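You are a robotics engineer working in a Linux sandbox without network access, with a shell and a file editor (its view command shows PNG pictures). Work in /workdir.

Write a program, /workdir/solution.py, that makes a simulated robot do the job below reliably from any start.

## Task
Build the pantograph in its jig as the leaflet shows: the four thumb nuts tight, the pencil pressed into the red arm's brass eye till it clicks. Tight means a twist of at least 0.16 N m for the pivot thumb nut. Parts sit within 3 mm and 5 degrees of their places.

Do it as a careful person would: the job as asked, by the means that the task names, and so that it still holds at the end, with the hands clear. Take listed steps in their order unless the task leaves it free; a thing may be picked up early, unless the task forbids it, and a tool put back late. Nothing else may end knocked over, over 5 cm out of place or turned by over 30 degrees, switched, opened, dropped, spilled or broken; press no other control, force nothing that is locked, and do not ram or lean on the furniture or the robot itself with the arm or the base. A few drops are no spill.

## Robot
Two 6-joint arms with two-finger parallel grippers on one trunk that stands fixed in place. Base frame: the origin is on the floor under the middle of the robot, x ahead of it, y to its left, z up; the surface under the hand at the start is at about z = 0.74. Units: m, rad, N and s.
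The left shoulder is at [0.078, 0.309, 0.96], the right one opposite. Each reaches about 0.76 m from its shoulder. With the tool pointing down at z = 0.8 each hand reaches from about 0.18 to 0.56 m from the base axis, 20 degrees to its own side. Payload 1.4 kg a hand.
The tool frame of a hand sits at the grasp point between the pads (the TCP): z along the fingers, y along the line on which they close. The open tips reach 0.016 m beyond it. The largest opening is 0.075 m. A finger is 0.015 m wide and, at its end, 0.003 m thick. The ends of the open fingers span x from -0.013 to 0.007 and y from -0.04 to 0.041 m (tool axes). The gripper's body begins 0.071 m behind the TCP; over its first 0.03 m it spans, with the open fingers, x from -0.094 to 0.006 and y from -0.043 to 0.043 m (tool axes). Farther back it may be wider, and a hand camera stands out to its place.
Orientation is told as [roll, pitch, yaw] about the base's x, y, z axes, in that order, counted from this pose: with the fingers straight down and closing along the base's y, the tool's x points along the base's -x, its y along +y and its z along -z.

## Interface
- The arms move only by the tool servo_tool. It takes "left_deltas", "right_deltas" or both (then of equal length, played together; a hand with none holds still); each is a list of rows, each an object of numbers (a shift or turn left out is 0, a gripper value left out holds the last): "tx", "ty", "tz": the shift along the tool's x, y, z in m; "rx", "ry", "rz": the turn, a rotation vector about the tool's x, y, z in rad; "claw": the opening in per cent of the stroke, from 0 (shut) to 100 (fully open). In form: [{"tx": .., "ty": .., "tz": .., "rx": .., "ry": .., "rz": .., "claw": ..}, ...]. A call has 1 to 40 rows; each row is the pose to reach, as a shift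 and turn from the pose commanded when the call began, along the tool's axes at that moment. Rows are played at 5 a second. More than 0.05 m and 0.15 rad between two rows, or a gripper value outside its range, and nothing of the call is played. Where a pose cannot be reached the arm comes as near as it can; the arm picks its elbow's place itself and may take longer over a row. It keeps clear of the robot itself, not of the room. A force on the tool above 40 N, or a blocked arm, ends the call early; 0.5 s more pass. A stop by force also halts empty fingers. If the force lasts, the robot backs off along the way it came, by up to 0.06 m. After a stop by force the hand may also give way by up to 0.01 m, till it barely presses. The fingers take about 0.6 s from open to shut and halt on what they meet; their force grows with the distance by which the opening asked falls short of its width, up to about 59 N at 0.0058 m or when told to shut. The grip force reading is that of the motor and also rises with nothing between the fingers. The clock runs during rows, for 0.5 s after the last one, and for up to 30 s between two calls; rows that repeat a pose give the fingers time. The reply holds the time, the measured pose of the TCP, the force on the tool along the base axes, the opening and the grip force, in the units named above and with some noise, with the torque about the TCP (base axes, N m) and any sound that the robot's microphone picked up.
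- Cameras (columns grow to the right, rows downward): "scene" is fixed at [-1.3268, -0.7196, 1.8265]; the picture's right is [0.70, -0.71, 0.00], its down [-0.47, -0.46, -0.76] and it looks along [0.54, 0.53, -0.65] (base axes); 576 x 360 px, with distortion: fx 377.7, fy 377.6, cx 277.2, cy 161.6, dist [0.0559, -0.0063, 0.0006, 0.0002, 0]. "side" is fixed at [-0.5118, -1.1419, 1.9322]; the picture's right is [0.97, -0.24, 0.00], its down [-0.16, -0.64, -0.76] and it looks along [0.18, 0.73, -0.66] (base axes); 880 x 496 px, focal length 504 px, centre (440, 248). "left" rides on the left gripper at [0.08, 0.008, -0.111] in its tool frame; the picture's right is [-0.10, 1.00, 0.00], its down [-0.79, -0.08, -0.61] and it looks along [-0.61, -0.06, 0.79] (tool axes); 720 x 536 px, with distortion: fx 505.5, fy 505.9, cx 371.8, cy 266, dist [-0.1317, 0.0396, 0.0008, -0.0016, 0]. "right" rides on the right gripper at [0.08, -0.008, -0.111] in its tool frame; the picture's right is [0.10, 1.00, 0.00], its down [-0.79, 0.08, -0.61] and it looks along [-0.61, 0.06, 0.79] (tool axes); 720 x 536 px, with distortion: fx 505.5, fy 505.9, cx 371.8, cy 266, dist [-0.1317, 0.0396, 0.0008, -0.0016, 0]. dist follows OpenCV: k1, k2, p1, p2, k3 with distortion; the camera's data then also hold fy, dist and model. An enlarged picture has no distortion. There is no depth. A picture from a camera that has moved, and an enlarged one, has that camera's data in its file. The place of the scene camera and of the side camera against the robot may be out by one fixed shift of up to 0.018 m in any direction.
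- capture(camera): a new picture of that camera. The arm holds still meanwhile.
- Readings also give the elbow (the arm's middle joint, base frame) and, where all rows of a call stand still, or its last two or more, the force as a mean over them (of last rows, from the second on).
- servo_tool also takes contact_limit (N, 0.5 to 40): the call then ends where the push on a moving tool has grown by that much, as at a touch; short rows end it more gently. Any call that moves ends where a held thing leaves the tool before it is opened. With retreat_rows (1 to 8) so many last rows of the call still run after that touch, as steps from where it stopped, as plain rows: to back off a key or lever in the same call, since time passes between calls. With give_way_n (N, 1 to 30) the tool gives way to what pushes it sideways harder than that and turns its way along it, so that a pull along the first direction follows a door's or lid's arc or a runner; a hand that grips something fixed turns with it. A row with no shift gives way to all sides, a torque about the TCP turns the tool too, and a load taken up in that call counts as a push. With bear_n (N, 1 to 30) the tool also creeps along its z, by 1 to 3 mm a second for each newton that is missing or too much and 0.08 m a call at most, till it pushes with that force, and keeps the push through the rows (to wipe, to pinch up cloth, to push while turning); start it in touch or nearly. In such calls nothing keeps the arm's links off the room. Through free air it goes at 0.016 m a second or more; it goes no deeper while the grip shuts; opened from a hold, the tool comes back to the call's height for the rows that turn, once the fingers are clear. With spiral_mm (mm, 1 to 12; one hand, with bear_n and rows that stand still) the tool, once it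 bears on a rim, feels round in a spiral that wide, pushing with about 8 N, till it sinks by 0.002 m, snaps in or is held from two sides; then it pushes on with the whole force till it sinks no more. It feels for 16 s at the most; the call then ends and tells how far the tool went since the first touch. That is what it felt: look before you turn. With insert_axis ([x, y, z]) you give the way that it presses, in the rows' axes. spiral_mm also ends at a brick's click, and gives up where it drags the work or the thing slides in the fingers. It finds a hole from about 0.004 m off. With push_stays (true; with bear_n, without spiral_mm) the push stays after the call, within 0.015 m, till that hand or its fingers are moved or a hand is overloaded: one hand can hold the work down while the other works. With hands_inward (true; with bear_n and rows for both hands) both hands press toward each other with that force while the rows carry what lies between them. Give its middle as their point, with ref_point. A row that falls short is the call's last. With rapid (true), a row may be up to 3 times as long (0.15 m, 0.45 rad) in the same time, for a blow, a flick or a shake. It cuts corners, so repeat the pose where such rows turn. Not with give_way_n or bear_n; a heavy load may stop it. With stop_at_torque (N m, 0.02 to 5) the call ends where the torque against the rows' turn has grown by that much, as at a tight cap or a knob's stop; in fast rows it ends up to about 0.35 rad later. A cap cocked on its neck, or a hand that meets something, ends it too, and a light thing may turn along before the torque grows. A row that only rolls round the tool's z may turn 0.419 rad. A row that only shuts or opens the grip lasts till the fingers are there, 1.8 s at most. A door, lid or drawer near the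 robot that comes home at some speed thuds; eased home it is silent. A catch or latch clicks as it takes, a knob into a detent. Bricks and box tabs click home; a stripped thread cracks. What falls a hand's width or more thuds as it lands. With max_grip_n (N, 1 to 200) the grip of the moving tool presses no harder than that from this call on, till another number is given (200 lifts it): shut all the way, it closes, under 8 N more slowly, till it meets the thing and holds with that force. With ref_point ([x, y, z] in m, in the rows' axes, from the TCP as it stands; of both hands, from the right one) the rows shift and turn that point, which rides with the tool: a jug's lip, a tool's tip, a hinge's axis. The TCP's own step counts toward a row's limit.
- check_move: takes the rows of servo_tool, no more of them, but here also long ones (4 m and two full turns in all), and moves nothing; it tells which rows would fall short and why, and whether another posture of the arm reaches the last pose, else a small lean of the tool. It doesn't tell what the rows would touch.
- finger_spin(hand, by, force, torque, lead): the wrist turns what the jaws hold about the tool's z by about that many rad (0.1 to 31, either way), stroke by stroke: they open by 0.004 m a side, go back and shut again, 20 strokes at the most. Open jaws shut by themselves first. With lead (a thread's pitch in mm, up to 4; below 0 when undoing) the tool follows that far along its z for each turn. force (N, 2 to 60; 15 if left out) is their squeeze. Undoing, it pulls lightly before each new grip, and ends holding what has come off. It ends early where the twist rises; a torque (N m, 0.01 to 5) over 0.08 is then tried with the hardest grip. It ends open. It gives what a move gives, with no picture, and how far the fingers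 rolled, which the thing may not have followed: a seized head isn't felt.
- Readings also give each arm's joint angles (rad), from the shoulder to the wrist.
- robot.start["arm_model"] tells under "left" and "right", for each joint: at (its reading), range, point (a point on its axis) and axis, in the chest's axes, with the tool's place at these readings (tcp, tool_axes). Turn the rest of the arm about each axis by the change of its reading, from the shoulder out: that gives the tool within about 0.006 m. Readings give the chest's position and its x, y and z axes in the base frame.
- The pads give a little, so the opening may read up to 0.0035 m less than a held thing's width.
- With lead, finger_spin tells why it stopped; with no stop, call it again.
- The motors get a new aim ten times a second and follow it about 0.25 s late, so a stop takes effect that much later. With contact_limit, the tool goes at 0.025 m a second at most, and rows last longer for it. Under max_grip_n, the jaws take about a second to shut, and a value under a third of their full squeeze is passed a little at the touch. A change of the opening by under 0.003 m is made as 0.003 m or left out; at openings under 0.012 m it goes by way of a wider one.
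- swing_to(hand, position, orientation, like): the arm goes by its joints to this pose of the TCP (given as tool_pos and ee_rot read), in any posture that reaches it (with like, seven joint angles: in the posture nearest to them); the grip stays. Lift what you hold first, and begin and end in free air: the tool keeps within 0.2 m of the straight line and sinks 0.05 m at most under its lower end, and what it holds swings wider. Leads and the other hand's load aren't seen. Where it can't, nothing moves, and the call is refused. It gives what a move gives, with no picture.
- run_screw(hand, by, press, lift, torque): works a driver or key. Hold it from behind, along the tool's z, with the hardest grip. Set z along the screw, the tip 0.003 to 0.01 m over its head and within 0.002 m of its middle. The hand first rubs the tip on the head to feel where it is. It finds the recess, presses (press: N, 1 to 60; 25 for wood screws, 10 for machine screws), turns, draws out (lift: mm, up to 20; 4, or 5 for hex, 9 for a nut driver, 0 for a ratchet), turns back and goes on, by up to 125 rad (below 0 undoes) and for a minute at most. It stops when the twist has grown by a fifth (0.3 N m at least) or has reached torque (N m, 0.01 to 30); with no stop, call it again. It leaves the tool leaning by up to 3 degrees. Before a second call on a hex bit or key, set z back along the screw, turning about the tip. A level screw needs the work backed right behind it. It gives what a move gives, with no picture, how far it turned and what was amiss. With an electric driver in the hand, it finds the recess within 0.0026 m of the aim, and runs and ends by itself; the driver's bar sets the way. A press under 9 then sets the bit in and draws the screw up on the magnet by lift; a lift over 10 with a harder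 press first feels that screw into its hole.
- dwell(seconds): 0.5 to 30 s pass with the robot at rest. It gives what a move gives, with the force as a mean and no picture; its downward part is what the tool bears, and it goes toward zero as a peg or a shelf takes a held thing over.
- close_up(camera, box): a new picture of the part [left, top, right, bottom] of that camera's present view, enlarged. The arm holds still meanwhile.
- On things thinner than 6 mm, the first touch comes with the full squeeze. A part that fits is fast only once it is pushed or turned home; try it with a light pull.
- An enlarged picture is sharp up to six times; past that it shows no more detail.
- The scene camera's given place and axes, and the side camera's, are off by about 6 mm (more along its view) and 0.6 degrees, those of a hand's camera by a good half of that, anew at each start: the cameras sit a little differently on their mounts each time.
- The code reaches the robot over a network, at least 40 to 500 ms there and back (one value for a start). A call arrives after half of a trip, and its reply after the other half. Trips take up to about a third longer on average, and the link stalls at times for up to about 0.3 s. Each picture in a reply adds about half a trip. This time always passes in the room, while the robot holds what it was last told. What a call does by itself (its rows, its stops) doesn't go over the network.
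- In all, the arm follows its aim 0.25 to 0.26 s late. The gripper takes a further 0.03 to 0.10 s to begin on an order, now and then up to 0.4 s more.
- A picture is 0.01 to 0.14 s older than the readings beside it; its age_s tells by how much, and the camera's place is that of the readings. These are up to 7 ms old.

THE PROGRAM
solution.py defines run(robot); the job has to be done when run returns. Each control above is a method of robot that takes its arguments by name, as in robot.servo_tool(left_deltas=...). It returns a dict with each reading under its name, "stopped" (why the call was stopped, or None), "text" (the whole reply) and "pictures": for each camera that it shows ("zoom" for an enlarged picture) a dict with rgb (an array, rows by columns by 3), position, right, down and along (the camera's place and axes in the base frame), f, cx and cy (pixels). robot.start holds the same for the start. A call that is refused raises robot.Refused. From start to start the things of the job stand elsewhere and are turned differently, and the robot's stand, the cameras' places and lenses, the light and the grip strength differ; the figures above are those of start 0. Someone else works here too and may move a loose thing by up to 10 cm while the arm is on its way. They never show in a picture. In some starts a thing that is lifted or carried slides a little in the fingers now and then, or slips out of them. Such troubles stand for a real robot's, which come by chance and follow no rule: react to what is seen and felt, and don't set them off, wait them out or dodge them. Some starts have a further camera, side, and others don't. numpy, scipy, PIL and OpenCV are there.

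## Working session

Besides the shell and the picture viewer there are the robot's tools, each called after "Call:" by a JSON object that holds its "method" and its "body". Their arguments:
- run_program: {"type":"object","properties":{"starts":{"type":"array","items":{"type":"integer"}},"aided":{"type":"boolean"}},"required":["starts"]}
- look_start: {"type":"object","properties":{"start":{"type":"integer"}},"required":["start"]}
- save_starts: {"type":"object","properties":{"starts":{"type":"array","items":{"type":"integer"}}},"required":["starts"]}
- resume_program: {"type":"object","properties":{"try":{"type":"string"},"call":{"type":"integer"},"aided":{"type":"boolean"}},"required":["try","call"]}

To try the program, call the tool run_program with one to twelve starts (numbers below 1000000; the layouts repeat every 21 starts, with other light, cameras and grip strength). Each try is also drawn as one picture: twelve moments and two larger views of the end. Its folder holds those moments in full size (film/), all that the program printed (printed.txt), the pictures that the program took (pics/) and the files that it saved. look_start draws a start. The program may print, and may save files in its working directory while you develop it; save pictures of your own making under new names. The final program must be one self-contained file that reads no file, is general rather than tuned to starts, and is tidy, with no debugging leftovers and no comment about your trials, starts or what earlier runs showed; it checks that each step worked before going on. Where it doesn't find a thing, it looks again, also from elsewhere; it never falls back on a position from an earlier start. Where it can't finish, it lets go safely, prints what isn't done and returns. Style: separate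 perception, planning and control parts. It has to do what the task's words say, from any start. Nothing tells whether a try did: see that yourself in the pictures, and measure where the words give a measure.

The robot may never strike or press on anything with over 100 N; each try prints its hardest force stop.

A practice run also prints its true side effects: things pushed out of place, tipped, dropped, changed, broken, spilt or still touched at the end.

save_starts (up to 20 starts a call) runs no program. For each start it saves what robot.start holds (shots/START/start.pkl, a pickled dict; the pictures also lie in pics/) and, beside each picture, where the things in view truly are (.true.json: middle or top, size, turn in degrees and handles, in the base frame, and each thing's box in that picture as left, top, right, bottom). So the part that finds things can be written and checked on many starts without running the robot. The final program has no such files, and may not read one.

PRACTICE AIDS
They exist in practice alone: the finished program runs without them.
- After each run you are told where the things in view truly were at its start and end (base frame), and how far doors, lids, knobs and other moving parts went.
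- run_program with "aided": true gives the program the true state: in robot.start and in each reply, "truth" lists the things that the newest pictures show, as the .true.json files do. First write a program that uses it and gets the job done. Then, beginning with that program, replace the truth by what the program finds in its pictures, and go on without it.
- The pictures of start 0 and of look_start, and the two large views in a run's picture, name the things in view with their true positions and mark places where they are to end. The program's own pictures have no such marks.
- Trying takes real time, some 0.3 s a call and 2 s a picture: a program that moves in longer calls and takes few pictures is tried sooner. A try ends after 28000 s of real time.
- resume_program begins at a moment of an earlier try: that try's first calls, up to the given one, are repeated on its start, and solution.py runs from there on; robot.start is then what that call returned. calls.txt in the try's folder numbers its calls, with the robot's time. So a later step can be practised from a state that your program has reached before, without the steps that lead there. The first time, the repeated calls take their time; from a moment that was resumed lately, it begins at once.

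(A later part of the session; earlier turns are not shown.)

```bash
cd /workdir; cat src/90_job.py src/50_scene.py
```

```text
# ----------------------------------------------------------------------------
# The job: the leaflet's steps, each one checked, and what is done when one goes wrong
# ----------------------------------------------------------------------------

MOST_FAILURES = 8
AWKWARD = 18


def kinds_for(step):
    return ("pencil in stand", "pencil") if step.kind == "pencil" else (step.kind,)


class Job(Fitter):
    def __init__(self, robot):
        super().__init__(robot)
        self.setbacks = (Trouble, robot.Refused)
        self.ready, self.done, self.failures = False, set(), Counter()
        self.last_place = None

    def choose(self, step):
        """The loose part that is best taken for a step, and its first move, if it can be grasped."""
        def enough():
            return self.scene.loose(*kinds_for(step))

        if not enough() and self.last_place is not None:
            self.seek(kinds_like(step.kind), self.last_place, enough)
        if not enough():
            self.survey(self.arms, kinds_like(step.kind), enough)
        if not enough():
            raise Trouble(f"no {step.kind} is found")
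        options = [(thing, plan_move(self.scene, self.arms, thing, self.scene.jig @ step.place)) for thing in enough()]
        return min(options, key=lambda option: (option[1].cost if option[1] else AWKWARD) - 12 * min(option[0].score, 0.7))

    def find(self, step):
        """Chooses a part, and makes sure by a close look that it lies where it is thought to."""
        checked = []
        for _ in range(8):
            thing, move = self.choose(step)
            self.last_place = thing.middle
            if thing in checked:
                return thing, move
            if move:
                checked += [thing] + self.inspect(move.arm, thing, thing.pose @ move.grasp.tool)
            else:
                checked += [thing] + self.inspect(self.nearest_arm(thing.middle), thing)
        raise Trouble(f"no {step.kind} is found")

    def fetch(self, step):
        """Brings a part over its place, by way of drags and relays where needed."""
        for _ in range(8):
            thing, move = self.find(step)
            drag = plan_drag(self.scene, self.arms, thing) if move is None or move.cost > AWKWARD else None
            if drag:
                self.drag(thing, drag)
                continue
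            if move is None:
                break
            self.pick(thing, move)
            self.carry(move.arm, move.goal)
            if move.final:
                return move
            self.lay_down(move.arm, move.goal)
            self.let_go(move.arm)
        raise Trouble(f"the {step.kind} cannot be brought to its place")

    def height_in_place(self, arm, thing, step):
        """How far a thing stands above its place, or None if it is not seen there from any of three sides."""
        place = nearest_alike(thing.kind, self.scene.jig @ step.place, thing.pose)
        middle = apply(place, thing.shape.middle)
        for turn in (None, 0.4, -0.4):
            if turn is None:
                picture = self.look(arm)
            else:
                yaws = heading(middle - arm.chain.shoulder) + turn + np.linspace(-0.2, 0.2, 3)
                picture = self.go_and_look(arm, middle, 0.3 if thing.kind in BARS else 0.2, yaws)
            if picture is None:
                continue
            if thing.kind not in BARS:
                picture = self.look_closely(arm, picture, apply(place, thing.shape.corners))
            fit = self.scene.measure_seated(picture, thing, place)
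            off = apply(fit.pose, thing.shape.middle) - middle
            if fit.support > 0.6 and fit.count > 20 and norm(off[:2]) < 0.003:
                thing.pose = shifted(place, Z * off[2])
                return off[2]
        return None

    def confirm(self, arm, thing, step):
        """Takes a thing as seated if it is seen in its place; a nut may still stand high on its stud."""
        height = self.height_in_place(arm, thing, step)
        if height is None or height > (THREAD_LENGTH if thing.kind == "thumb nut" else 0) + 0.0025:
            thing.seat = None
            raise Trouble(f"the {thing.kind} does not sit in its place")
        thing.seat = step.name
        if thing.kind != "thumb nut":
            thing.pose = shifted(thing.pose, -Z * height)
        return height

    def perform(self, step):
        if step.kind == "pencil":
            self.fit_pencil(step)
        else:
            thing = self.fit_part(step)
            if step.kind == "thumb nut" and self.confirm(self.tighten(thing, self.scene.jig @ step.place), thing, step) > 0.002:
                raise Trouble("the nut is not down on the arms")
        self.done.add(step.name)

    def fit_part(self, step):
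        thing = self.scene.seated(step.name)
        if thing:
            self.confirm(self.nearest_arm(thing.middle), thing, step)
            return thing
        move = self.fetch(step)
        thing = move.arm.held
        if step.studs:
            self.thread(move.arm, move.goal, step.studs)
        else:
            self.plug(move.arm, move.goal)
        self.let_go(move.arm)
        self.confirm(move.arm, thing, step)
        return thing

    def fit_pencil(self, step):
        """A pencil that already stands in the eye is not lifted again, as the whole frame might come with it."""
        pencil = self.scene.seated(step.name)
        if pencil:
            move = plan_move(self.scene, self.arms, pencil, pencil.pose)
            if move is None:
                raise Trouble("no hand can press the pencil")
            self.take_hold(pencil, move)
        else:
            move = self.fetch(step)
            pencil = move.arm.held
            self.enter_eye(move.arm, move.goal)
        pencil.seat = step.name
        if not self.press_home(move.arm, move.goal):
            self.confirm(move.arm, pencil, step)
            raise Trouble("the pencil does not click in")

    def regroup(self, step):
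        """After a setback: gets the hands empty and clear, and finds what has fallen."""
        for arm in self.arms:
            if arm.parked:
                continue
            arm.troubles.append(arm.pose)
            if arm.held is None:
                arm.move(shifted(arm.pose, Z * HOVER), 0.012, opening=arm.opening + FINGER_ROOM, fingers_first=True)
            elif arm.held.seat:
                self.let_go(arm)
            elif arm.empty:
                self.recover_fallen(arm, step)
            else:
                self.set_down(arm)

    def recover_fallen(self, arm, step):
        thing, arm.held = arm.held, None
        self.scene.things.remove(thing)
        self.last_place = thing.middle * (1, 1, 0) + Z * TABLE
        arm.move(shifted(arm.pose, Z * 0.03), opening=STROKE)
        if norm(apply(self.scene.jig @ step.place, thing.shape.middle) - apply(thing.pose, thing.shape.middle)) < 0.06:
            with contextlib.suppress(Trouble):
                self.confirm(arm, thing, step)
                self.scene.things.append(thing)
                return
        count = len(self.scene.loose(thing.kind))
        self.seek(kinds_like(thing.kind), self.last_place, lambda: len(self.scene.loose(thing.kind)) > count)

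    def set_down(self, arm):
        arm.move(shifted(arm.pose, Z * 0.03), 0.008)
        goal = plan_set_down(self.scene, arm)
        if goal is None:
            goal = arm.taken_at
        self.carry(arm, goal)
        self.lay_down(arm, goal)
        self.let_go(arm)

    def next_step(self):
        """The step of the leaflet's first unfinished picture that has failed least."""
        for group in LEAFLET:
            steps = [step for step in group if step.name not in self.done]
            if steps:
                return min(steps, key=lambda step: self.failures[step.name] // 2)
        return None

    def build(self):
        upset = None
        while (step := self.next_step()) and self.failures[step.name] < MOST_FAILURES:
            try:
                if upset:
                    self.regroup(upset)
                    upset = None
                if not self.ready:
                    self.prepare()
                    self.ready = True
                self.perform(step)
            except self.setbacks as setback:
                print(f"{step.name}: {setback}")
                self.failures[step.name] += 1
                upset = step

    def withdraw(self):
        for arm in self.arms:
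            for action in (self.set_down, self.park) if arm.held else (self.park,):
                try:
                    action(arm)
                except self.setbacks as setback:
                    print(f"withdrawing the {arm.name} arm: {setback}")


def run(robot):
    job = Job(robot)
    job.build()
    job.withdraw()
    undone = [step.name for group in LEAFLET for step in group if step.name not in job.done]
    print("Not done: " + ", ".join(undone) if undone else "The pantograph is built.")

# ----------------------------------------------------------------------------
# Perception: the scene as it is known, kept up to date from the hand cameras
# ----------------------------------------------------------------------------

class Thing:
    def __init__(self, kind, T, score=1.0):
        self.kind, self.pose, self.score = kind, T, score
        self.seat = None

    @property
    def shape(self):
        return SHAPES[self.kind]

    @property
    def solids(self):
        return self.shape.at(self.pose)

    @property
    def middle(self):
        return self.solids[0].middle

    def matches(self, finding):
        apart = apply(inv(self.pose), apply(finding.pose, self.shape.solids[0].middle)) - self.shape.solids[0].middle
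        return finding.kind == self.kind and norm(apart * ((0.1, 1, 1) if self.kind in BARS else 1)) < 0.016


def pixel_doubt(picture, T, covariance, points):
    """How far, in pixels, the visible points of a body may lie from where they are expected."""
    at = picture.project(apply(T, points))
    J = np.stack([picture.project(apply(T @ from_twist(d * 1e-5), points)) - at for d in np.eye(6)], -1) / 1e-5
    variance = np.einsum("nak,kl,nal->n", J, covariance, J)[picture.shows(at)]
    return float(np.sqrt(np.percentile(variance, 80))) if len(variance) else 0.0


class Scene:
    GRID = np.stack(np.meshgrid(np.arange(-0.348, 0.65, 0.004), np.arange(-0.748, 0.95, 0.004), -JIG_THICKNESS,
                                indexing="ij"), -1)[:, :, 0]

    def __init__(self):
        self.jig = None
        self.things = []
        self.table_colours = {}
        self.seen_table, self.seen_white = np.zeros((2, *self.GRID.shape[:2]), bool)

    def loose(self, *kinds):
        return sorted((thing for thing in self.things if thing.kind in kinds and thing.seat is None),
                      key=lambda thing: -thing.score)

    def seated(self, seat):
        return next((thing for thing in self.things if thing.seat == seat), None)

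    def on_board(self, point):
        place = apply(inv(self.jig), point)[:2]
        return bool((BOARD[0, :2] < place).all() and (place < BOARD[2, :2]).all())

    def fixtures(self):
        """The jig, its prop, and the rails under the arms that lie on their rest."""
        solids = SHAPES["board"].at(self.jig @ pose(BOARD.mean(0))) + SHAPES["prop"].at(self.jig @ PROP)
        for thing in self.loose(*BARS):
            if not self.on_board(thing.middle):
                solids += [SHAPES["rail"].solids[0].at(thing.pose @ pose(X * x)) for x in (-0.045, 0.045)]
        return solids

    def paper(self):
        """The cells of the table that the leaflet covers."""
        covered = self.seen_white & ~self.seen_table & (self.GRID[..., 0] > BOARD[2, 0] + 0.02)
        covered = cv2.morphologyEx(covered.astype(np.uint8), cv2.MORPH_CLOSE, np.ones((15, 15), np.uint8))
        return cv2.morphologyEx(covered * ~self.seen_table, cv2.MORPH_OPEN, np.ones((13, 13), np.uint8)) > 0

    def view(self, arm, data):
        """A picture from where the camera truly is, with the gripper masked."""
        arm.calibration.drift(arm.q)
        picture, tool = Picture(data, arm.calibration.camera(arm.q, arm.slack)), arm.pose
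        if arm.held:
            arm.held.pose = tool @ arm.hold
        return picture.without([solid.at(tool) for solid in fingers(arm.opening) + [RAIL]], picture.f[0] / 100)

    def materials(self, arm, picture):
        colour = table_colour(picture) if picture.dist.any() or arm.name not in self.table_colours else None
        if colour is not None:
            self.table_colours[arm.name] = colour
        return Materials(picture, self.table_colours.get(arm.name, USUAL_TABLE))

    def locate_hand(self, arm, picture):
        """Corrects the arm's calibration, and the picture's pose, by the jig's edges."""
        calibration, found = arm.calibration, None
        edges = jig_edges([thing.seat for thing in self.things])
        if self.jig is None:
            found = detect_jig(picture)
            if found is None:
                return False
            self.jig = pose([*found.pose[:2, 3], TABLE + JIG_THICKNESS], rz(heading(found.pose[:, 0])))
        H = calibration.sensitivity(arm.q, arm.slack, self.jig)
        covariance = calibration.doubt(H) + spread(0.0001, 0.0003)
        reach, guess = 2.5 * pixel_doubt(picture, self.jig, covariance, edges.point), self.jig
        if found or calibration.last_fix is None or reach > picture.f[0] / 12:
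            found = found or detect_jig(picture)
            if found is None:
                return False
            reach, guess = 4, found.pose
        hiding = [solid for thing in self.things for solid in thing.solids] + SHAPES["prop"].at(self.jig @ PROP)
        fit = fit_edges([(picture.without(hiding, picture.f[0] / 120), lambda eye: edges)], guess, covariance,
                        narrowing(max(reach, picture.f[0] / 80)), self.jig)
        if fit.support < 0.6 or fit.count < 25:
            return False
        calibration.learn(H, covariance, to_twist(inv(self.jig) @ fit.pose), fit.information)
        calibration.last_fix = fit
        picture.pose = self.jig @ inv(fit.pose) @ picture.pose
        return True

    def floor_at(self, picture, pixel):
        """The height and the material of what a small thing at a pixel would stand on."""
        point = picture.on_level(pixel, self.jig[2, 3] + 0.012)[0]
        place = apply(inv(self.jig), point)[:2]
        if self.on_board(point):
            return self.jig[2, 3], "wood"
        return TABLE, "table" if (WORK_AREA[0] < place).all() and (place < WORK_AREA[1]).all() else None

    def search(self, arm, picture, kinds):
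        """Takes in the things of some kinds that a picture shows, and returns them. Drops those that have gone."""
        materials = self.materials(arm, picture)
        built = [solid for thing in self.things if thing.seat or thing is arm.held for solid in thing.solids]
        found = find_things(picture, materials, lambda pixel: self.floor_at(picture, pixel), kinds,
                            built + SHAPES["prop"].at(self.jig @ PROP))
        found, seen = [self.sunk(picture, finding) for finding in found], []
        for thing in self.loose(*kinds):
            if thing is not arm.held and not any(map(thing.matches, found)) and self.has_gone(thing, picture, materials):
                self.things.remove(thing)
        for finding in found:
            distance = norm(finding.pose[:3, 3] - picture.eye)
            score = finding.score - 0.3 * distance
            if distance > 0.5:
                continue
            known = next((thing for thing in self.things if thing.matches(finding)), None)
            if known is None:
                known = Thing(finding.kind, finding.pose, score)
                self.things.append(known)
            if known.seat is None and known is not arm.held and score > known.score - 0.03:
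                known.pose, known.score = finding.pose, score
                seen.append(known)
        pixels = picture.project(apply(self.jig, self.GRID))
        shown = picture.shows(pixels)
        self.seen_table |= shown & (picture.sample(materials["table"], pixels) > 0.9)
        self.seen_white |= shown & (picture.sample(materials["white"], pixels) > 0.6)
        return seen

    def sunk(self, picture, finding):
        """A post that seems to stand over a socket stands lower, with its foot in it or, if square to it, its block."""
        if finding.kind not in POSTS or finding.pose[2, 2] < 0.9:
            return finding
        middle = apply(finding.pose, SHAPES[finding.kind].solids[0].middle)
        square_on = abs(wrap(heading((inv(self.jig) @ finding.pose)[:, 0]), np.pi / 2)) < 0.1
        point = picture.on_level(picture.project(middle), middle[2] - (0.016 if square_on else 0.008))[0]
        sockets = apply(self.jig, [SEAT[seat] for seat in POST_SEATS])
        if abs(sockets - point)[:, :2].max(1).min() > 0.007:
            return finding
        return finding._replace(pose=shifted(finding.pose, point - middle))

    def has_gone(self, thing, picture, materials):
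        others = [solid for other in self.things if other is not thing for solid in other.solids]
        if picture.without(blockers=others).sees(apply(thing.pose, thing.shape.skin)).mean() < 0.8:
            return False
        reach = int(0.005 * picture.scale(thing.middle))
        return match_outline(picture, materials, thing.shape, thing.pose, reach).cover < 0.3

    def measure(self, picture, thing, T, rise=0.003, tilt=0.04, reach=0.002):
        """Fits a thing near T, as this camera sees it."""
        others = [solid for other in self.things if other is not thing for solid in other.solids]
        return refine(picture.without(blockers=others), thing.shape, T, reach * picture.scale(T[:3, 3]), rise, tilt)

    def measure_seated(self, picture, thing, place):
        """Fits a thing in its place, at the height at which it fits best."""
        others = [solid for other in self.things if other is not thing and other.seat for solid in other.solids]
        picture = picture.without(blockers=others + self.fixtures()[:1])
        scale, fits = picture.scale(place[:3, 3]), []
        for rise in (0, 0.003, 0.006, 0.009, 0.014):
            T = shifted(place, Z * rise)
            slant = 0.01 if thing.kind in BARS else 0.03
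            covariance = in_own_axes(T, (0.0007, 0.0007, 0.002), slant, thing.shape.middle)
            fits.append(fit_edges([(picture, thing.shape.edges)], T, covariance,
                                  narrowing(max(0.0025 * scale, 5), 3 * thing.shape.roughness * scale)))
        return max(fits, key=lambda fit: fit.support * min(fit.count, 30))


def tool_picture(arm, data):
    """A picture in the tool's frame."""
    calibration = arm.calibration
    return Picture(data, calibration.mount @ from_twist(calibration.x[Calibration.CAMERA])).without([RAIL])


def locate_fingers(arm, pictures):
    """Corrects the camera's mount by the fingers' edges in pairs of a picture and the opening."""
    views = [(tool_picture(arm, data), lambda eye, edges=finger_edges(opening): edges) for data, opening in pictures]
    H = np.zeros((6, 36))
    H[:, Calibration.CAMERA] = -adjoint(views[0][0].pose)
    covariance = arm.calibration.doubt(H) + spread(0.0001, 0.0003)
    fit = fit_edges(views, np.eye(4), covariance, (24, 16, 12, 8, 5, 3, 2, 2), noise=0.8)
    if fit.support > 0.6:
        arm.calibration.learn(H, covariance, to_twist(fit.pose), fit.information)
    return fit.support > 0.6


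def locate_held(arm, data):
    """Fits the held thing's pose in the tool's frame. It can slide and swing between the pads, and a round one can roll."""
    shape, hold, grasp = arm.held.shape, arm.hold, arm.grasp
    picture = tool_picture(arm, data).without(blockers=fingers(grasp.width + 0.0008))
    pad = apply(hold, grasp.point)
    across = hold[:3, 0] if arm.held.kind in BARS else unit(np.cross(Y, pad - picture.eye))
    scale = picture.scale(hold[:3, 3])

    def fit_from(slide, swing, shift, turn):
        covariance = in_own_axes(hold, (shift, 0.0004, shift), (0.008, turn, 0.008), grasp.point)
        covariance[5, 5] += (0.12 * grasp.round * (len(symmetries_of(arm.held.kind)) == 4)) ** 2
        guess = shifted(turned(hold, Y * swing, pad), across * slide)
        return fit_edges([(picture, shape.edges)], guess, covariance, narrowing(0.004 * scale, 3 * shape.roughness * scale), hold)

    near = fit_from(0, 0, 0.0015, 0.05)
    swings = (0,) if near.support > 0.7 else (0, -0.2, 0.2, -0.4, 0.4)
    far = max((fit_from(slide, swing, 0.004, 0.2) for slide in np.linspace(-0.01, 0.01, 5) for swing in swings),
              key=lambda fit: fit.support * fit.count ** 0.5)
    return far if far.support * far.count ** 0.5 > 1.06 * near.support * near.count ** 0.5 else near
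```

```bash
cd /workdir; cat src/60_terrain.py src/62_grasps.py src/64_planner.py src/20_things.py
```

```text
# ----------------------------------------------------------------------------
# Planning: the room that the hand has over the table
# ----------------------------------------------------------------------------

MARGINS = (0.001, 0.003, 0.006, 0.012, 0.02)


FINGER_SKINS = [skin(solid, spacing) for solid, spacing in zip(FINGER_SOLIDS[1], (0.004, 0.009))]
BODY_SKIN = np.vstack([skin(PALM, 0.013), skin(WRIST, 0.025), skin(CAMERA_BODY, 0.009)])


def hand_points(opening):
    """Points on the fingertips, and on the rest of the hand."""
    tips, roots = (np.vstack([(points + Y * opening / 2) * (1, side, 1) for side in (-1, 1)]) for points in FINGER_SKINS)
    return tips, np.vstack([roots, BODY_SKIN])


class Terrain:
    """The height of all that stands on the table, also widened by each of the margins."""
    CELL = 0.002
    ORIGIN = np.array([-0.35, -0.75])
    SIZE = (500, 850)

    def __init__(self, scene, without=None):
        self.to_jig = inv(scene.jig)
        self.height = np.full(self.SIZE, TABLE, np.float32)
        self.height[:, int((WORK_AREA[1, 1] - self.ORIGIN[1]) / self.CELL):] = TABLE + CLUTTER_HEIGHT
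        paper = cv2.resize(scene.paper().astype(np.uint8), self.SIZE[::-1], interpolation=cv2.INTER_NEAREST)
        self.height = np.maximum(self.height, TABLE + np.minimum(cv2.distanceTransform(paper, cv2.DIST_L2, 3) * 0.006, 0.3))
        for solid in scene.fixtures() + [s for thing in scene.things if thing is not without for s in thing.solids]:
            outline = cv2.convexHull((self.cells(solid.corners)[:, ::-1] * 8).round().astype(np.int32))
            mask = cv2.fillConvexPoly(np.zeros(self.SIZE, np.uint8), outline, 1, shift=3) > 0
            self.height[mask] = np.maximum(self.height[mask], solid.corners[:, 2].max())
        self.widened = np.stack([cv2.dilate(self.height, cv2.getStructuringElement(
            cv2.MORPH_ELLIPSE, (2 * int(margin / self.CELL) + 1,) * 2)).ravel() for margin in MARGINS], 1)

    def cells(self, points):
        return (points @ self.to_jig[:2, :3].T + self.to_jig[:2, 3] - self.ORIGIN) / self.CELL

    def over(self, points):
        """How high points are over the terrain, for each margin."""
        cells = np.clip(self.cells(points) + 0.5, 0, np.subtract(self.SIZE, 1)).astype(int)
        return points[..., 2:] - self.widened[cells[..., 0] * self.SIZE[1] + cells[..., 1]]

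    def rested(self, shape, T):
        """T, raised out of what it lies on."""
        points = apply(T, shape.skin)
        sunk = -self.over(points[points[:, 2] < points[:, 2].min() + 0.002])[:, 0]
        return shifted(T, Z * sunk[sunk < 0.006].max(initial=0))

    def crowding(self, tools, opening):
        """The cost of the hand's nearness to things at many poses; infinite where it would touch."""
        tips, body = hand_points(opening)
        costs = []
        for batch in np.array_split(tools, len(tools) // 200 + 1):
            tip_room, body_room = (self.over(np.einsum("nab,pb->npa", batch[:, :3, :3], points) + batch[:, None, :3, 3]).min(1)
                                   for points in (tips, body))
            costs.append((tip_room[:, :4] < (0.0005, 0.001, 0.0015, 0.002)) @ (1e6, 1.5, 0.6, 0.2)
                         + (body_room[:, 1:] < (0.002, 0.005, 0.008, 0.012)) @ (1e6, 2.0, 0.6, 0.2))
        costs = np.concatenate(costs)
        return np.where(costs < 1e5, costs, np.inf)

# ----------------------------------------------------------------------------
# Planning: how each part may be held
# ----------------------------------------------------------------------------

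Grasp = namedtuple("Grasp", "tool point width round cost rough", defaults=[False])
TIP_OUTLINE = np.array([(7.3, 12.8), (-7, 15), (-31, -16), (7.5, -16)]) / 1000
WHEEL_DEPTH = 0.005
LEANS = np.radians([-42, -32, -20, -10, 0, 10, 20, 28, 35, 41, 46, 50, 54, 58, 62, 65, 68, 71])


def pad_point(lean, depth):
    """The middle of a leaning pad, at a given height over its lowest corner."""
    height = TIP_OUTLINE @ (np.sin(lean), np.cos(lean))
    height = height.max() - height - depth
    ends = [a + (b - a) * p / (p - q) for a, b, p, q in zip(TIP_OUTLINE, np.roll(TIP_OUTLINE, 1, 0), height, np.roll(height, 1))
            if p * q < 0]
    tip = TIP_OUTLINE[:2].mean(0)
    x, z = np.mean([tip + (end - tip) * min(1, 0.02 / norm(end - tip)) for end in ends], 0)
    return np.array([x, 0, z])


def grasps_at(point, width, depth, is_round, yaws=(0,), cost=0.0, lying=0):
    """Grasps at a point of a part, for all leans. lying is 1 or -1 for the two ways along a part on its side."""
    point = np.array(point, float)
    found = []
    for yaw, lean in itertools.product(yaws, LEANS):
        R = tool_turn(yaw, lean + lying * np.pi / 2)
        found.append(Grasp(pose(point - R @ pad_point(lean, depth), R), point, width, is_round, cost))
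    return found


def askew_grasps():
    """Pinches of a lying post from any side. They may turn it, so they only serve to bring it elsewhere."""
    point, found = Z * 0.024, []
    for turn, lean in itertools.product(np.radians([30, 60, 90, 120, 150, 210, 240, 270, 300, 330]), LEANS[6:12]):
        R = rx(turn) @ tool_turn(0, lean + np.pi / 2)
        width = round(0.058 * abs(np.sin(turn)) + 0.018 * abs(np.cos(turn)), 3)
        found.append(Grasp(pose(point - R @ pad_point(lean, 0.006), R), point, width, False, 3, True))
    return found


@functools.cache
def grasps_of(kind):
    quarter = np.arange(6) * np.pi / 12
    if kind in POSTS:
        return (grasps_at(Z * 0.045, 0.006, 0.009, True, quarter, 0.3) + grasps_at(Z * 0.026, 0.018, 0.005, False)
                + grasps_at(Z * 0.049, 0.006, 0.0045, True, quarter, 2.5) + askew_grasps()
                + sum((grasps_at(Z * 0.046, 0.006, 0.006, True, cost=0.5, lying=way)
                       + grasps_at(Z * 0.019, 0.018, 0.005, False, lying=way) for way in (-1, 1)), []))
    if kind == "anchor block":
        return (grasps_at(Z * 0.04, 0.006, 0.007, True, quarter, 0.5) + grasps_at(Z * 0.026, 0.032, 0.005, False)
                + grasps_at(Z * 0.041, 0.006, 0.004, True, quarter, 2.5)
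                + sum((grasps_at(Z * 0.039, 0.006, 0.006, True, cost=0.5, lying=way) for way in (-1, 1)), []))
    if kind == "thumb nut":
        return grasps_at(Z * WHEEL, NUT_WIDTH, WHEEL_DEPTH, True)
    if kind in BARS:
        # The camera should look steeply down on one hole, a little behind the fingers.
        offsets = {-0.028: 0, -0.04: 0.4, 0.02: 4} if kind == "link arm" else {0.03: 0, 0.042: 0.2, -0.098: 2.5, -0.035: 4}
        return sum((grasps_at((way * x, 0, z), 0.018, depth, False, (np.arccos(way),), cost + shallow)
                    for way in (1, -1) for x, cost in offsets.items()
                    for z, depth, shallow in ((0.003, 0.006, 0), (0.004, 0.003, 1.5))), [])
    return (grasps_at(Z * 0.067, 0.008, 0.008, True)
            + sum((grasps_at(Z * 0.066, 0.008, 0.004, True, cost=0.5, lying=way)
                   + grasps_at(Z * 0.047, 0.016, 0.005, True, lying=way) for way in (-1, 1)), []))


@functools.cache
def symmetries_of(kind):
    """The turns about its own axis that leave a part as it is."""
    count = 1 if kind in BARS else 4 if kind in POSTS + ("anchor block",) else 24
    return np.array([pose(R=rz(2 * np.pi * k / count)) for k in range(count)])


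def nearest_alike(kind, T, other):
    """Of the poses in which a part looks as at T, the nearest to another."""
    alike = T @ symmetries_of(kind)
    return alike[np.einsum("nab,ab->n", alike[:, :3, :3], other[:3, :3]).argmax()]

# ----------------------------------------------------------------------------
# Planning: which hand takes a part, how, and by which way
# ----------------------------------------------------------------------------

Move = namedtuple("Move", "cost arm grasp goal final")
Strokes = namedtuple("Strokes", "cost arm lean first last")
Drag = namedtuple("Drag", "cost arm turn way")
HOVER = 0.045
CRUISE = TABLE + 0.095
FINGER_ROOM = 0.012


def posture_cost(arm, tools):
    """How awkward tool poses are for an arm: more where it has had trouble, and infinite out of its reach."""
    q = arm.calibration.motors(tools)
    room = joint_room(q)
    lean = np.arccos(np.clip(-tools[:, 2, 2], -1, 1))
    cost = 0.8 * lean ** 2 + 0.15 * q[:, 5] ** 2 + 2 * np.clip(1 - room / 0.12, 0, 1) + np.clip(1.2 - q[:, 2], 0, 1) ** 2 * 2
    cost[room <= 0] = np.inf
    for T in arm.troubles:
        alike = np.einsum("nab,ab->n", tools[:, :3, :3], T[:3, :3]) > 1 + 2 * np.cos(0.3)
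        cost += 2 * (alike & (np.linalg.norm(tools[:, :3, 3] - T[:3, 3], axis=1) < 0.06))
    rearmost = (tools[:, 0, :3] @ HAND_OUTLINE.T).min(1) + tools[:, 0, 3] - arm.chain.shoulder[0]
    for k in np.flatnonzero((room > 0) & (rearmost < 0.18)):
        gap = arm.chain.body_room(q[k])
        cost[k] += np.interp(gap, (0.012, 0.035), (3, 0)) if gap > 0.012 else np.inf
    return cost


def hand_costs(arm, terrain, tools, opening):
    costs = posture_cost(arm, tools)
    reached = np.isfinite(costs)
    if reached.any():
        costs[reached] += terrain.crowding(tools[reached], opening)
    return costs


def holding_costs(arm, terrain, kind, poses):
    """The cost of each grasp on a part at each pose, at its best symmetry, and that symmetry."""
    grasps, symmetries = grasps_of(kind), symmetries_of(kind)
    tools = np.array(poses)[:, None, None] @ symmetries @ np.array([grasp.tool for grasp in grasps])[:, None]
    costs = np.full(tools.shape[:3], np.inf)
    fit = (abs(tools[..., 2, 1]) < 0.2) & (tools[..., 2, 2] < -0.3)
    raised = tools[fit].copy()
    raised[:, 2, 3] += HOVER
    costs[fit] = posture_cost(arm, tools[fit]) + 0.3 * posture_cost(arm, raised)
    widths = np.array([grasp.width for grasp in grasps])[:, None]
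    for width in np.unique(widths):
        chosen = np.isfinite(costs) & (widths == width)
        if chosen.any():
            costs[chosen] += terrain.crowding(tools[chosen], width + FINGER_ROOM)
    return costs.min(2), costs.argmin(2)


def relay_poses(scene, terrain, kind, attitude=None):
    """Places on the jig, or on the arms that lie in it, where a part can be put down to be taken anew."""
    shape, poses = SHAPES[kind], []
    if kind in BARS:
        turns, spots = [rz(np.pi + a) for a in np.radians([-40, -20, 0, 12, 24, 36])], (0.07, 0.107, 0.14)
        spots = itertools.product(spots, np.arange(-0.12, 0.121, 0.015))
    else:
        if attitude is None and kind in POSTS + ("pencil",):
            attitude = ry(np.pi / 2)
        turns = [np.eye(3)] if attitude is None else [rz(a) @ attitude for a in np.arange(12) * np.pi / 6]
        spots = itertools.product((0.025, 0.107, 0.19), (-0.15, -0.075, 0, 0.075, 0.15))
    for (x, y), R in itertools.product(spots, turns):
        T = scene.jig @ pose(np.array([x, y, 0]) - R @ shape.middle * (1, 1, 0), R)
        points = apply(T, shape.skin)
        points[:, 2] -= points[:, 2].min()
        rise = -terrain.over(points * (1, 1, 0))
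        floor = rise[:, 3].max()
        bearing = points[rise[:, 0] > floor - 0.0015]
        if kind in BARS:
            along = (bearing - apply(T, shape.middle)) @ T[:3, 0]
            steady = len(along) and min(along.max(), -along.min()) > 0.035 and floor < TABLE + SHOULDER + ARM_THICKNESS + 0.002
        else:
            sockets = np.linalg.norm(points[:, None, :2] - apply(scene.jig, list(SEAT.values()))[:, :2], axis=2)
            steady = len(bearing) == len(points) and sockets.min() > 0.025 and floor < scene.jig[2, 3] + 0.002
        if steady:
            poses.append(shifted(T, Z * (floor - apply(T, shape.corners)[:, 2].min())))
    return poses


def plan_move(scene, arms, thing, goal):
    """The first move of the cheapest way to bring a thing to its goal, with up to two relays, or None."""
    terrain, kind = Terrain(scene, thing), thing.kind.removesuffix(" in stand")
    grasps, symmetries = grasps_of(kind), symmetries_of(kind)
    base = np.array([2 + grasp.cost for grasp in grasps])
    for relays in (False, True):
        poses = [terrain.rested(thing.shape, thing.pose), goal] + (relay_poses(scene, terrain, kind) if relays else [])
        costs, turns = map(np.array, zip(*(holding_costs(arm, terrain, kind, poses) for arm in arms)))
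        left = np.where(np.arange(len(poses)) == 1, 0, np.inf)
        for _ in range(2):
            onward = (costs + left[:, None]).min(1)
            left = np.minimum(left, (costs + onward[:, None] + base + 1).min((0, 2)))
            left[0] = np.inf
        total = costs[:, :1] + costs + left[:, None] + base
        a, p, g = np.unravel_index(total.argmin(), total.shape)
        if total[a, p, g] < (np.inf if relays else 8):
            first, second = symmetries[turns[a, 0, g]], symmetries[turns[a, p, g]]
            grasp = grasps[g]._replace(tool=first @ grasps[g].tool, point=apply(first, grasps[g].point))
            return Move(total[a, p, g], arms[a], grasp, poses[p] @ second @ inv(first), p == 1)
        if np.isinf(costs[:, 0]).all():
            break
    return None


def plan_set_down(scene, arm):
    """Where the held thing is best put down just as it is held, or None."""
    terrain = Terrain(scene, arm.held)
    poses = relay_poses(scene, terrain, arm.held.kind, arm.load[:3, :3])
    costs = hand_costs(arm, terrain, np.array(poses) @ inv(arm.hold), arm.grasp.width + FINGER_ROOM) if poses else [np.inf]
    return poses[np.argmin(costs)] if np.isfinite(min(costs)) else None


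def pressing_tool(thing, turn):
    """The tool's pose with the lowest corner of its shut fingers just beyond the middle of a thing's top, and that corner."""
    corners = np.vstack([solid.corners for solid in fingers(0)])
    corners = corners[corners[:, 2] > 0]
    tip = corners[corners @ turn[2] < (corners @ turn[2]).min() + 0.003].mean(0)
    top = max(thing.solids, key=lambda solid: solid.corners[:, 2].max())
    point = np.r_[top.middle[:2], top.corners[:, 2].max()] + 0.003 * level(heading(turn[:, 2]))
    return pose(point - turn @ tip, turn), tip


def plan_drag(scene, arms, thing):
    """How a fingertip can pull a thing to where it is easier to grasp, or None."""
    terrain, options = Terrain(scene, thing), []
    start = terrain.rested(thing.shape, thing.pose)
    points = apply(start, thing.shape.skin)
    for arm in arms:
        outward = (thing.middle - arm.chain.shoulder) * (1, 1, 0)
        turns = [tool_turn(heading(outward) + yaw, lean) @ rz(spin) for yaw in (0, -0.25, 0.25)
                 for lean in np.radians([20, 35, 45, 52, 57, 62, 67]) for spin in (0, -0.8, 0.8, -np.pi / 2, np.pi / 2)]
        tools = np.array([pressing_tool(thing, turn)[0] for turn in turns])
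        ways = [-level(heading(outward) + angle) * length for angle in np.linspace(-1.5, 1.5, 11) for length in (0.025, 0.05)]
        ways = [way for way in ways if all((terrain.over(points + way * k)[:, 0] < -0.004).mean() < 0.03 for k in (0.5, 1))]
        if not ways:
            continue
        gains = holding_costs(arm, terrain, thing.kind, [shifted(start, way) for way in ways])[0].min(1)
        for way, gain in zip(ways, np.minimum(gains, 6)):
            costs = np.mean([hand_costs(arm, terrain, tools + pose(way * k - Z * 0.004) - np.eye(4), 0) for k in (0, 0.5, 1)], 0)
            costs += gain + 60 * norm(outward + way) + 0.5 * (terrain.over(points + way).min(0) < -0.004).sum()
            options.append(Drag(costs.min(), arm, turns[costs.argmin()], way))
    return min((option for option in options if np.isfinite(option.cost)), key=lambda option: option.cost, default=None)


def wheel_tool(middle, lean, yaw):
    """The tool's pose with the pads beside a nut's wheel."""
    R = tool_turn(yaw, lean)
    return pose(middle - R @ pad_point(lean, WHEEL_DEPTH), R)


def plan_strokes(scene, arms, nut, middle):
    """The arm, the lean and the yaws between which a nut on its stud is best turned, or None."""
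    terrain, yaws, options = Terrain(scene, nut), np.arange(2.6, -2.6, -0.05), []
    for arm, lean in itertools.product(arms, LEANS[LEANS > -0.2]):
        tools = np.array([wheel_tool(middle, lean, yaw) for yaw in yaws])
        costs = hand_costs(arm, terrain, tools, NUT_WIDTH + FINGER_ROOM)
        for count in (4, 6, 8, 10, 13, 16, 20, 25, 30, 36):
            windows = np.lib.stride_tricks.sliding_window_view(costs, count + 1)
            totals = 0.5 * (windows.max(1) + windows.mean(1)) + 60 / count
            best = totals.argmin()
            options.append(Strokes(totals[best], arm, lean, yaws[best], yaws[best + count]))
    best = min(options, key=lambda option: option.cost)
    return best if np.isfinite(best.cost) else None


def transit(arm, terrain, goal, opening):
    """A route to the goal's joint angles on which the hand and its load pass over everything."""
    points = np.vstack(hand_points(opening) + ((apply(arm.hold, arm.held.shape.skin),) if arm.held else ()))
    speed = arm.chain.jacobian((arm.q + goal) / 2) @ (goal - arm.q)
    count = int(max(norm(speed[:3]) / 0.03, norm(speed[3:]) / 0.1, abs(goal - arm.q).max() / 0.12)) + 1
    route = np.linspace(arm.q, goal, count + 1)
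    tools = np.array([arm.calibration.tool(q, 0) for q in route])
    room = np.array([terrain.over(apply(T, points))[:, -1].min() for T in tools])
    if count > 1:
        lowest = np.array([apply(T, points)[:, 2].min() for T in tools])
        under_way = np.linalg.norm(tools[:, None, :2, 3] - tools[[0, -1], :2, 3], axis=2).min(1) > 0.05
        lift = np.clip(np.maximum(0.025 - room, (CRUISE - lowest) * under_way), 0, 0.3)
        lift = np.max(lift[:, None] - 0.015 * abs(np.arange(count + 1) - np.arange(count + 1)[:, None]), 0)
        route = [q if rise <= 0 else np.clip(arm.calibration.motors(shifted(T, Z * rise)), *JOINT_RANGE.T)
                 for q, T, rise in zip(route, tools, lift)]
    return list(route) + [goal]


def view_pose(arm, terrain, point, distance, yaws=None):
    """Joint angles from which the hand's camera looks well down on a point, or None."""
    azimuth = heading(point - arm.chain.shoulder)
    sight = arm.calibration.mount[:3, 3] + distance * unit(arm.calibration.mount[:3, :3] @ (0, -0.2, 1))
    yaws = azimuth + np.linspace(-1.2, 1.2, 9) if yaws is None else yaws
    turns = [tool_turn(yaw, lean) for yaw in yaws for lean in np.linspace(-0.3, 1, 14)]
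    tools = np.array([pose(point - R @ sight, R) for R in turns])
    costs = posture_cost(arm, tools) + 1.5 * (tools[:, 2, :3] @ unit(sight - arm.calibration.mount[:3, 3]) + 1)
    costs += terrain.crowding(tools, STROKE) if terrain else np.where(tools[:, 2, 3] > TABLE + 0.16, 0, np.inf)
    return arm.calibration.motors(tools[costs.argmin()]) if np.isfinite(costs.min()) else None
# ----------------------------------------------------------------------------
# The things of the job. The jig's frame lies on its top, in the tracer post's socket.
# A part's frame lies in the middle of its underside.
# ----------------------------------------------------------------------------

TABLE = 0.74
JIG_THICKNESS = 0.02
PITCH = 0.14
RISE = PITCH * np.sin(np.radians(50))
SEAT = {"tracer": np.array([0, 0, 0.0]), "left": np.array([RISE, 0.09, 0]),
        "right": np.array([RISE, -0.09, 0]), "far": np.array([2 * RISE, 0, 0]),
        "anchor": np.array([0, 0.18, 0]), "pencil": np.array([0, -0.18, 0])}
POST_SEATS = ("far", "left", "right", "tracer")
BOARD = np.array([[RISE - 0.135, -0.215, 0], [RISE + 0.135, -0.215, 0],
                  [RISE + 0.135, 0.215, 0], [RISE - 0.135, 0.215, 0]])
SCREWS = np.array([[-0.01475, 0.09, 0], [-0.01475, -0.09, 0], [RISE + 0.12, 0.2, 0], [RISE + 0.12, -0.2, 0]])
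PROP = pose((0.040, -0.146, 0), rz(np.radians(40)))
WORK_AREA = np.array([[-0.12, -0.56], [0.48, 0.54]])
CLUTTER_HEIGHT = 0.22

SHOULDER = 0.030
STUD_TOP = 0.054
ARM_THICKNESS = 0.006
NUT_HEIGHT = 0.014
NUT_WIDTH = 0.026
WHEEL = 0.009
REST_TOP = TABLE + 0.016


def stud(top, chamfer, tip):
    return (Round("steel", SHOULDER, top - chamfer, 0.00295, ends=(False, False)),
            Round("steel", top - chamfer, top, 0.00295, tip, ends=(False, True)))


def bar(stuff, holes, eye=()):
    """An arm with holes at the given pitches from its middle, and perhaps the two rims of an eye."""
    rims = [(hole, 0.0033) for hole in holes] + [(1, radius) for radius in eye]
    return Shape(Block(stuff, -2 * PITCH * holes[0] + 0.024, 0.018, 0, ARM_THICKNESS),
                 *(Mark((PITCH * hole, 0, ARM_THICKNESS), radius) for hole, radius in rims))


COLLAR = 0.041
PENCIL = (Round("gold", COLLAR, 0.056, 0.008, creases=True), Round("gold", 0.015, COLLAR, 0.00375, ends=(False, False)),
          Round("gold", 0.056, 0.081, 0.00375, ends=(False, True), creases=True),
          Round("wood", 0, 0.015, 0.0003, 0.00375, creases=True))
SHAPES = {
    "pivot post": Shape(Block("black", 0.0177, 0.0177, 0.008, SHOULDER, DARK, 0.0008),
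                        Round("white", 0.002, 0.008, 0.0042, 0.005, ends=(False, False)),
                        Round("white", 0, 0.002, 0.002, 0.0042, ends=(False, False)), *stud(STUD_TOP, 0.0012, 0.0018)),
    "tracer post": Shape(Block("gold", 0.0177, 0.0177, 0.008, SHOULDER, ANY, 0.0008),
                         Round("steel", 0, 0.008, 0.0001, 0.0042, ends=(False, False)), *stud(STUD_TOP, 0.0012, 0.0018)),
    "anchor block": Shape(Block("teal", 0.032, 0.032, 0, SHOULDER, ANY, 0.0008, creases=True), *stud(0.046, 0.002, 0.0016)),
    "thumb nut": Shape(Round("white", 0.0045, NUT_HEIGHT, 0.01255, ends=(True, False)),
                       Round("white", 0, 0.0045, 0.008, ends=(True, False)),
                       Mark(Z * NUT_HEIGHT, 0.012), Mark(Z * NUT_HEIGHT, 0.0039), roughness=0.00025),
    "anchor arm": bar("yellow", (-1, 0, 1)),
    "link arm": bar("blue", (-0.5, 0.5)),
    "pencil arm": bar("red", (-1, 0), eye=(0.004, 0.0085)),
    "pencil": Shape(*PENCIL),
    "pencil in stand": Shape(*PENCIL, Block("brown", 0.044, 0.044, -0.003, 0.041)),
    "pencil stand": Shape(Block("brown", 0.044, 0.044, -0.003, 0.041)),
    "post holder": Shape(Block("brown", 0.1, 0.13, 0, 0.018)),
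    "board": Shape(Block("wood", 0.27, 0.43, -JIG_THICKNESS, 0)),
    "rail": Shape(Block("brown", 0.016, 0.06, -0.008, 0)),
    "prop": Shape(Block("brown", 0.024, 0.03, 0, 0.02, DARK)),
}
BARS = ("anchor arm", "link arm", "pencil arm")
POSTS = ("pivot post", "tracer post")


SEATED = -0.016
LOWER, UPPER, TOP = SEATED + SHOULDER + ARM_THICKNESS * np.arange(3)
Step = namedtuple("Step", "name kind place studs")


def bar_step(name, kind, height, *studs, end=None):
    first, last = SEAT[end or studs[0]], SEAT[studs[-1]]
    return Step(name, kind, pose((first + last) / 2 + Z * height, rz(heading(first - last))), studs)


LEAFLET = (
    [Step(seat, "pivot post", pose(SEAT[seat] + Z * SEATED), ()) for seat in ("far", "left", "right")],
    [Step(seat, kind, pose(SEAT[seat] + Z * SEATED), ()) for seat, kind in (("anchor", "anchor block"), ("tracer", "tracer post"))],
    [bar_step("yellow arm", "anchor arm", LOWER, "anchor", "left", "far"),
     bar_step("lower link", "link arm", LOWER, "tracer", "right")],
    [bar_step("red arm", "pencil arm", UPPER, "right", "far", end="pencil"),
     bar_step("upper link", "link arm", UPPER, "tracer", "left")],
    [Step(seat + " nut", "thumb nut", pose(SEAT[seat] + Z * TOP), (seat,)) for seat in POST_SEATS],
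    [Step("pencil", "pencil", pose(SEAT["pencil"] + Z * (TOP - COLLAR)), ())])
```

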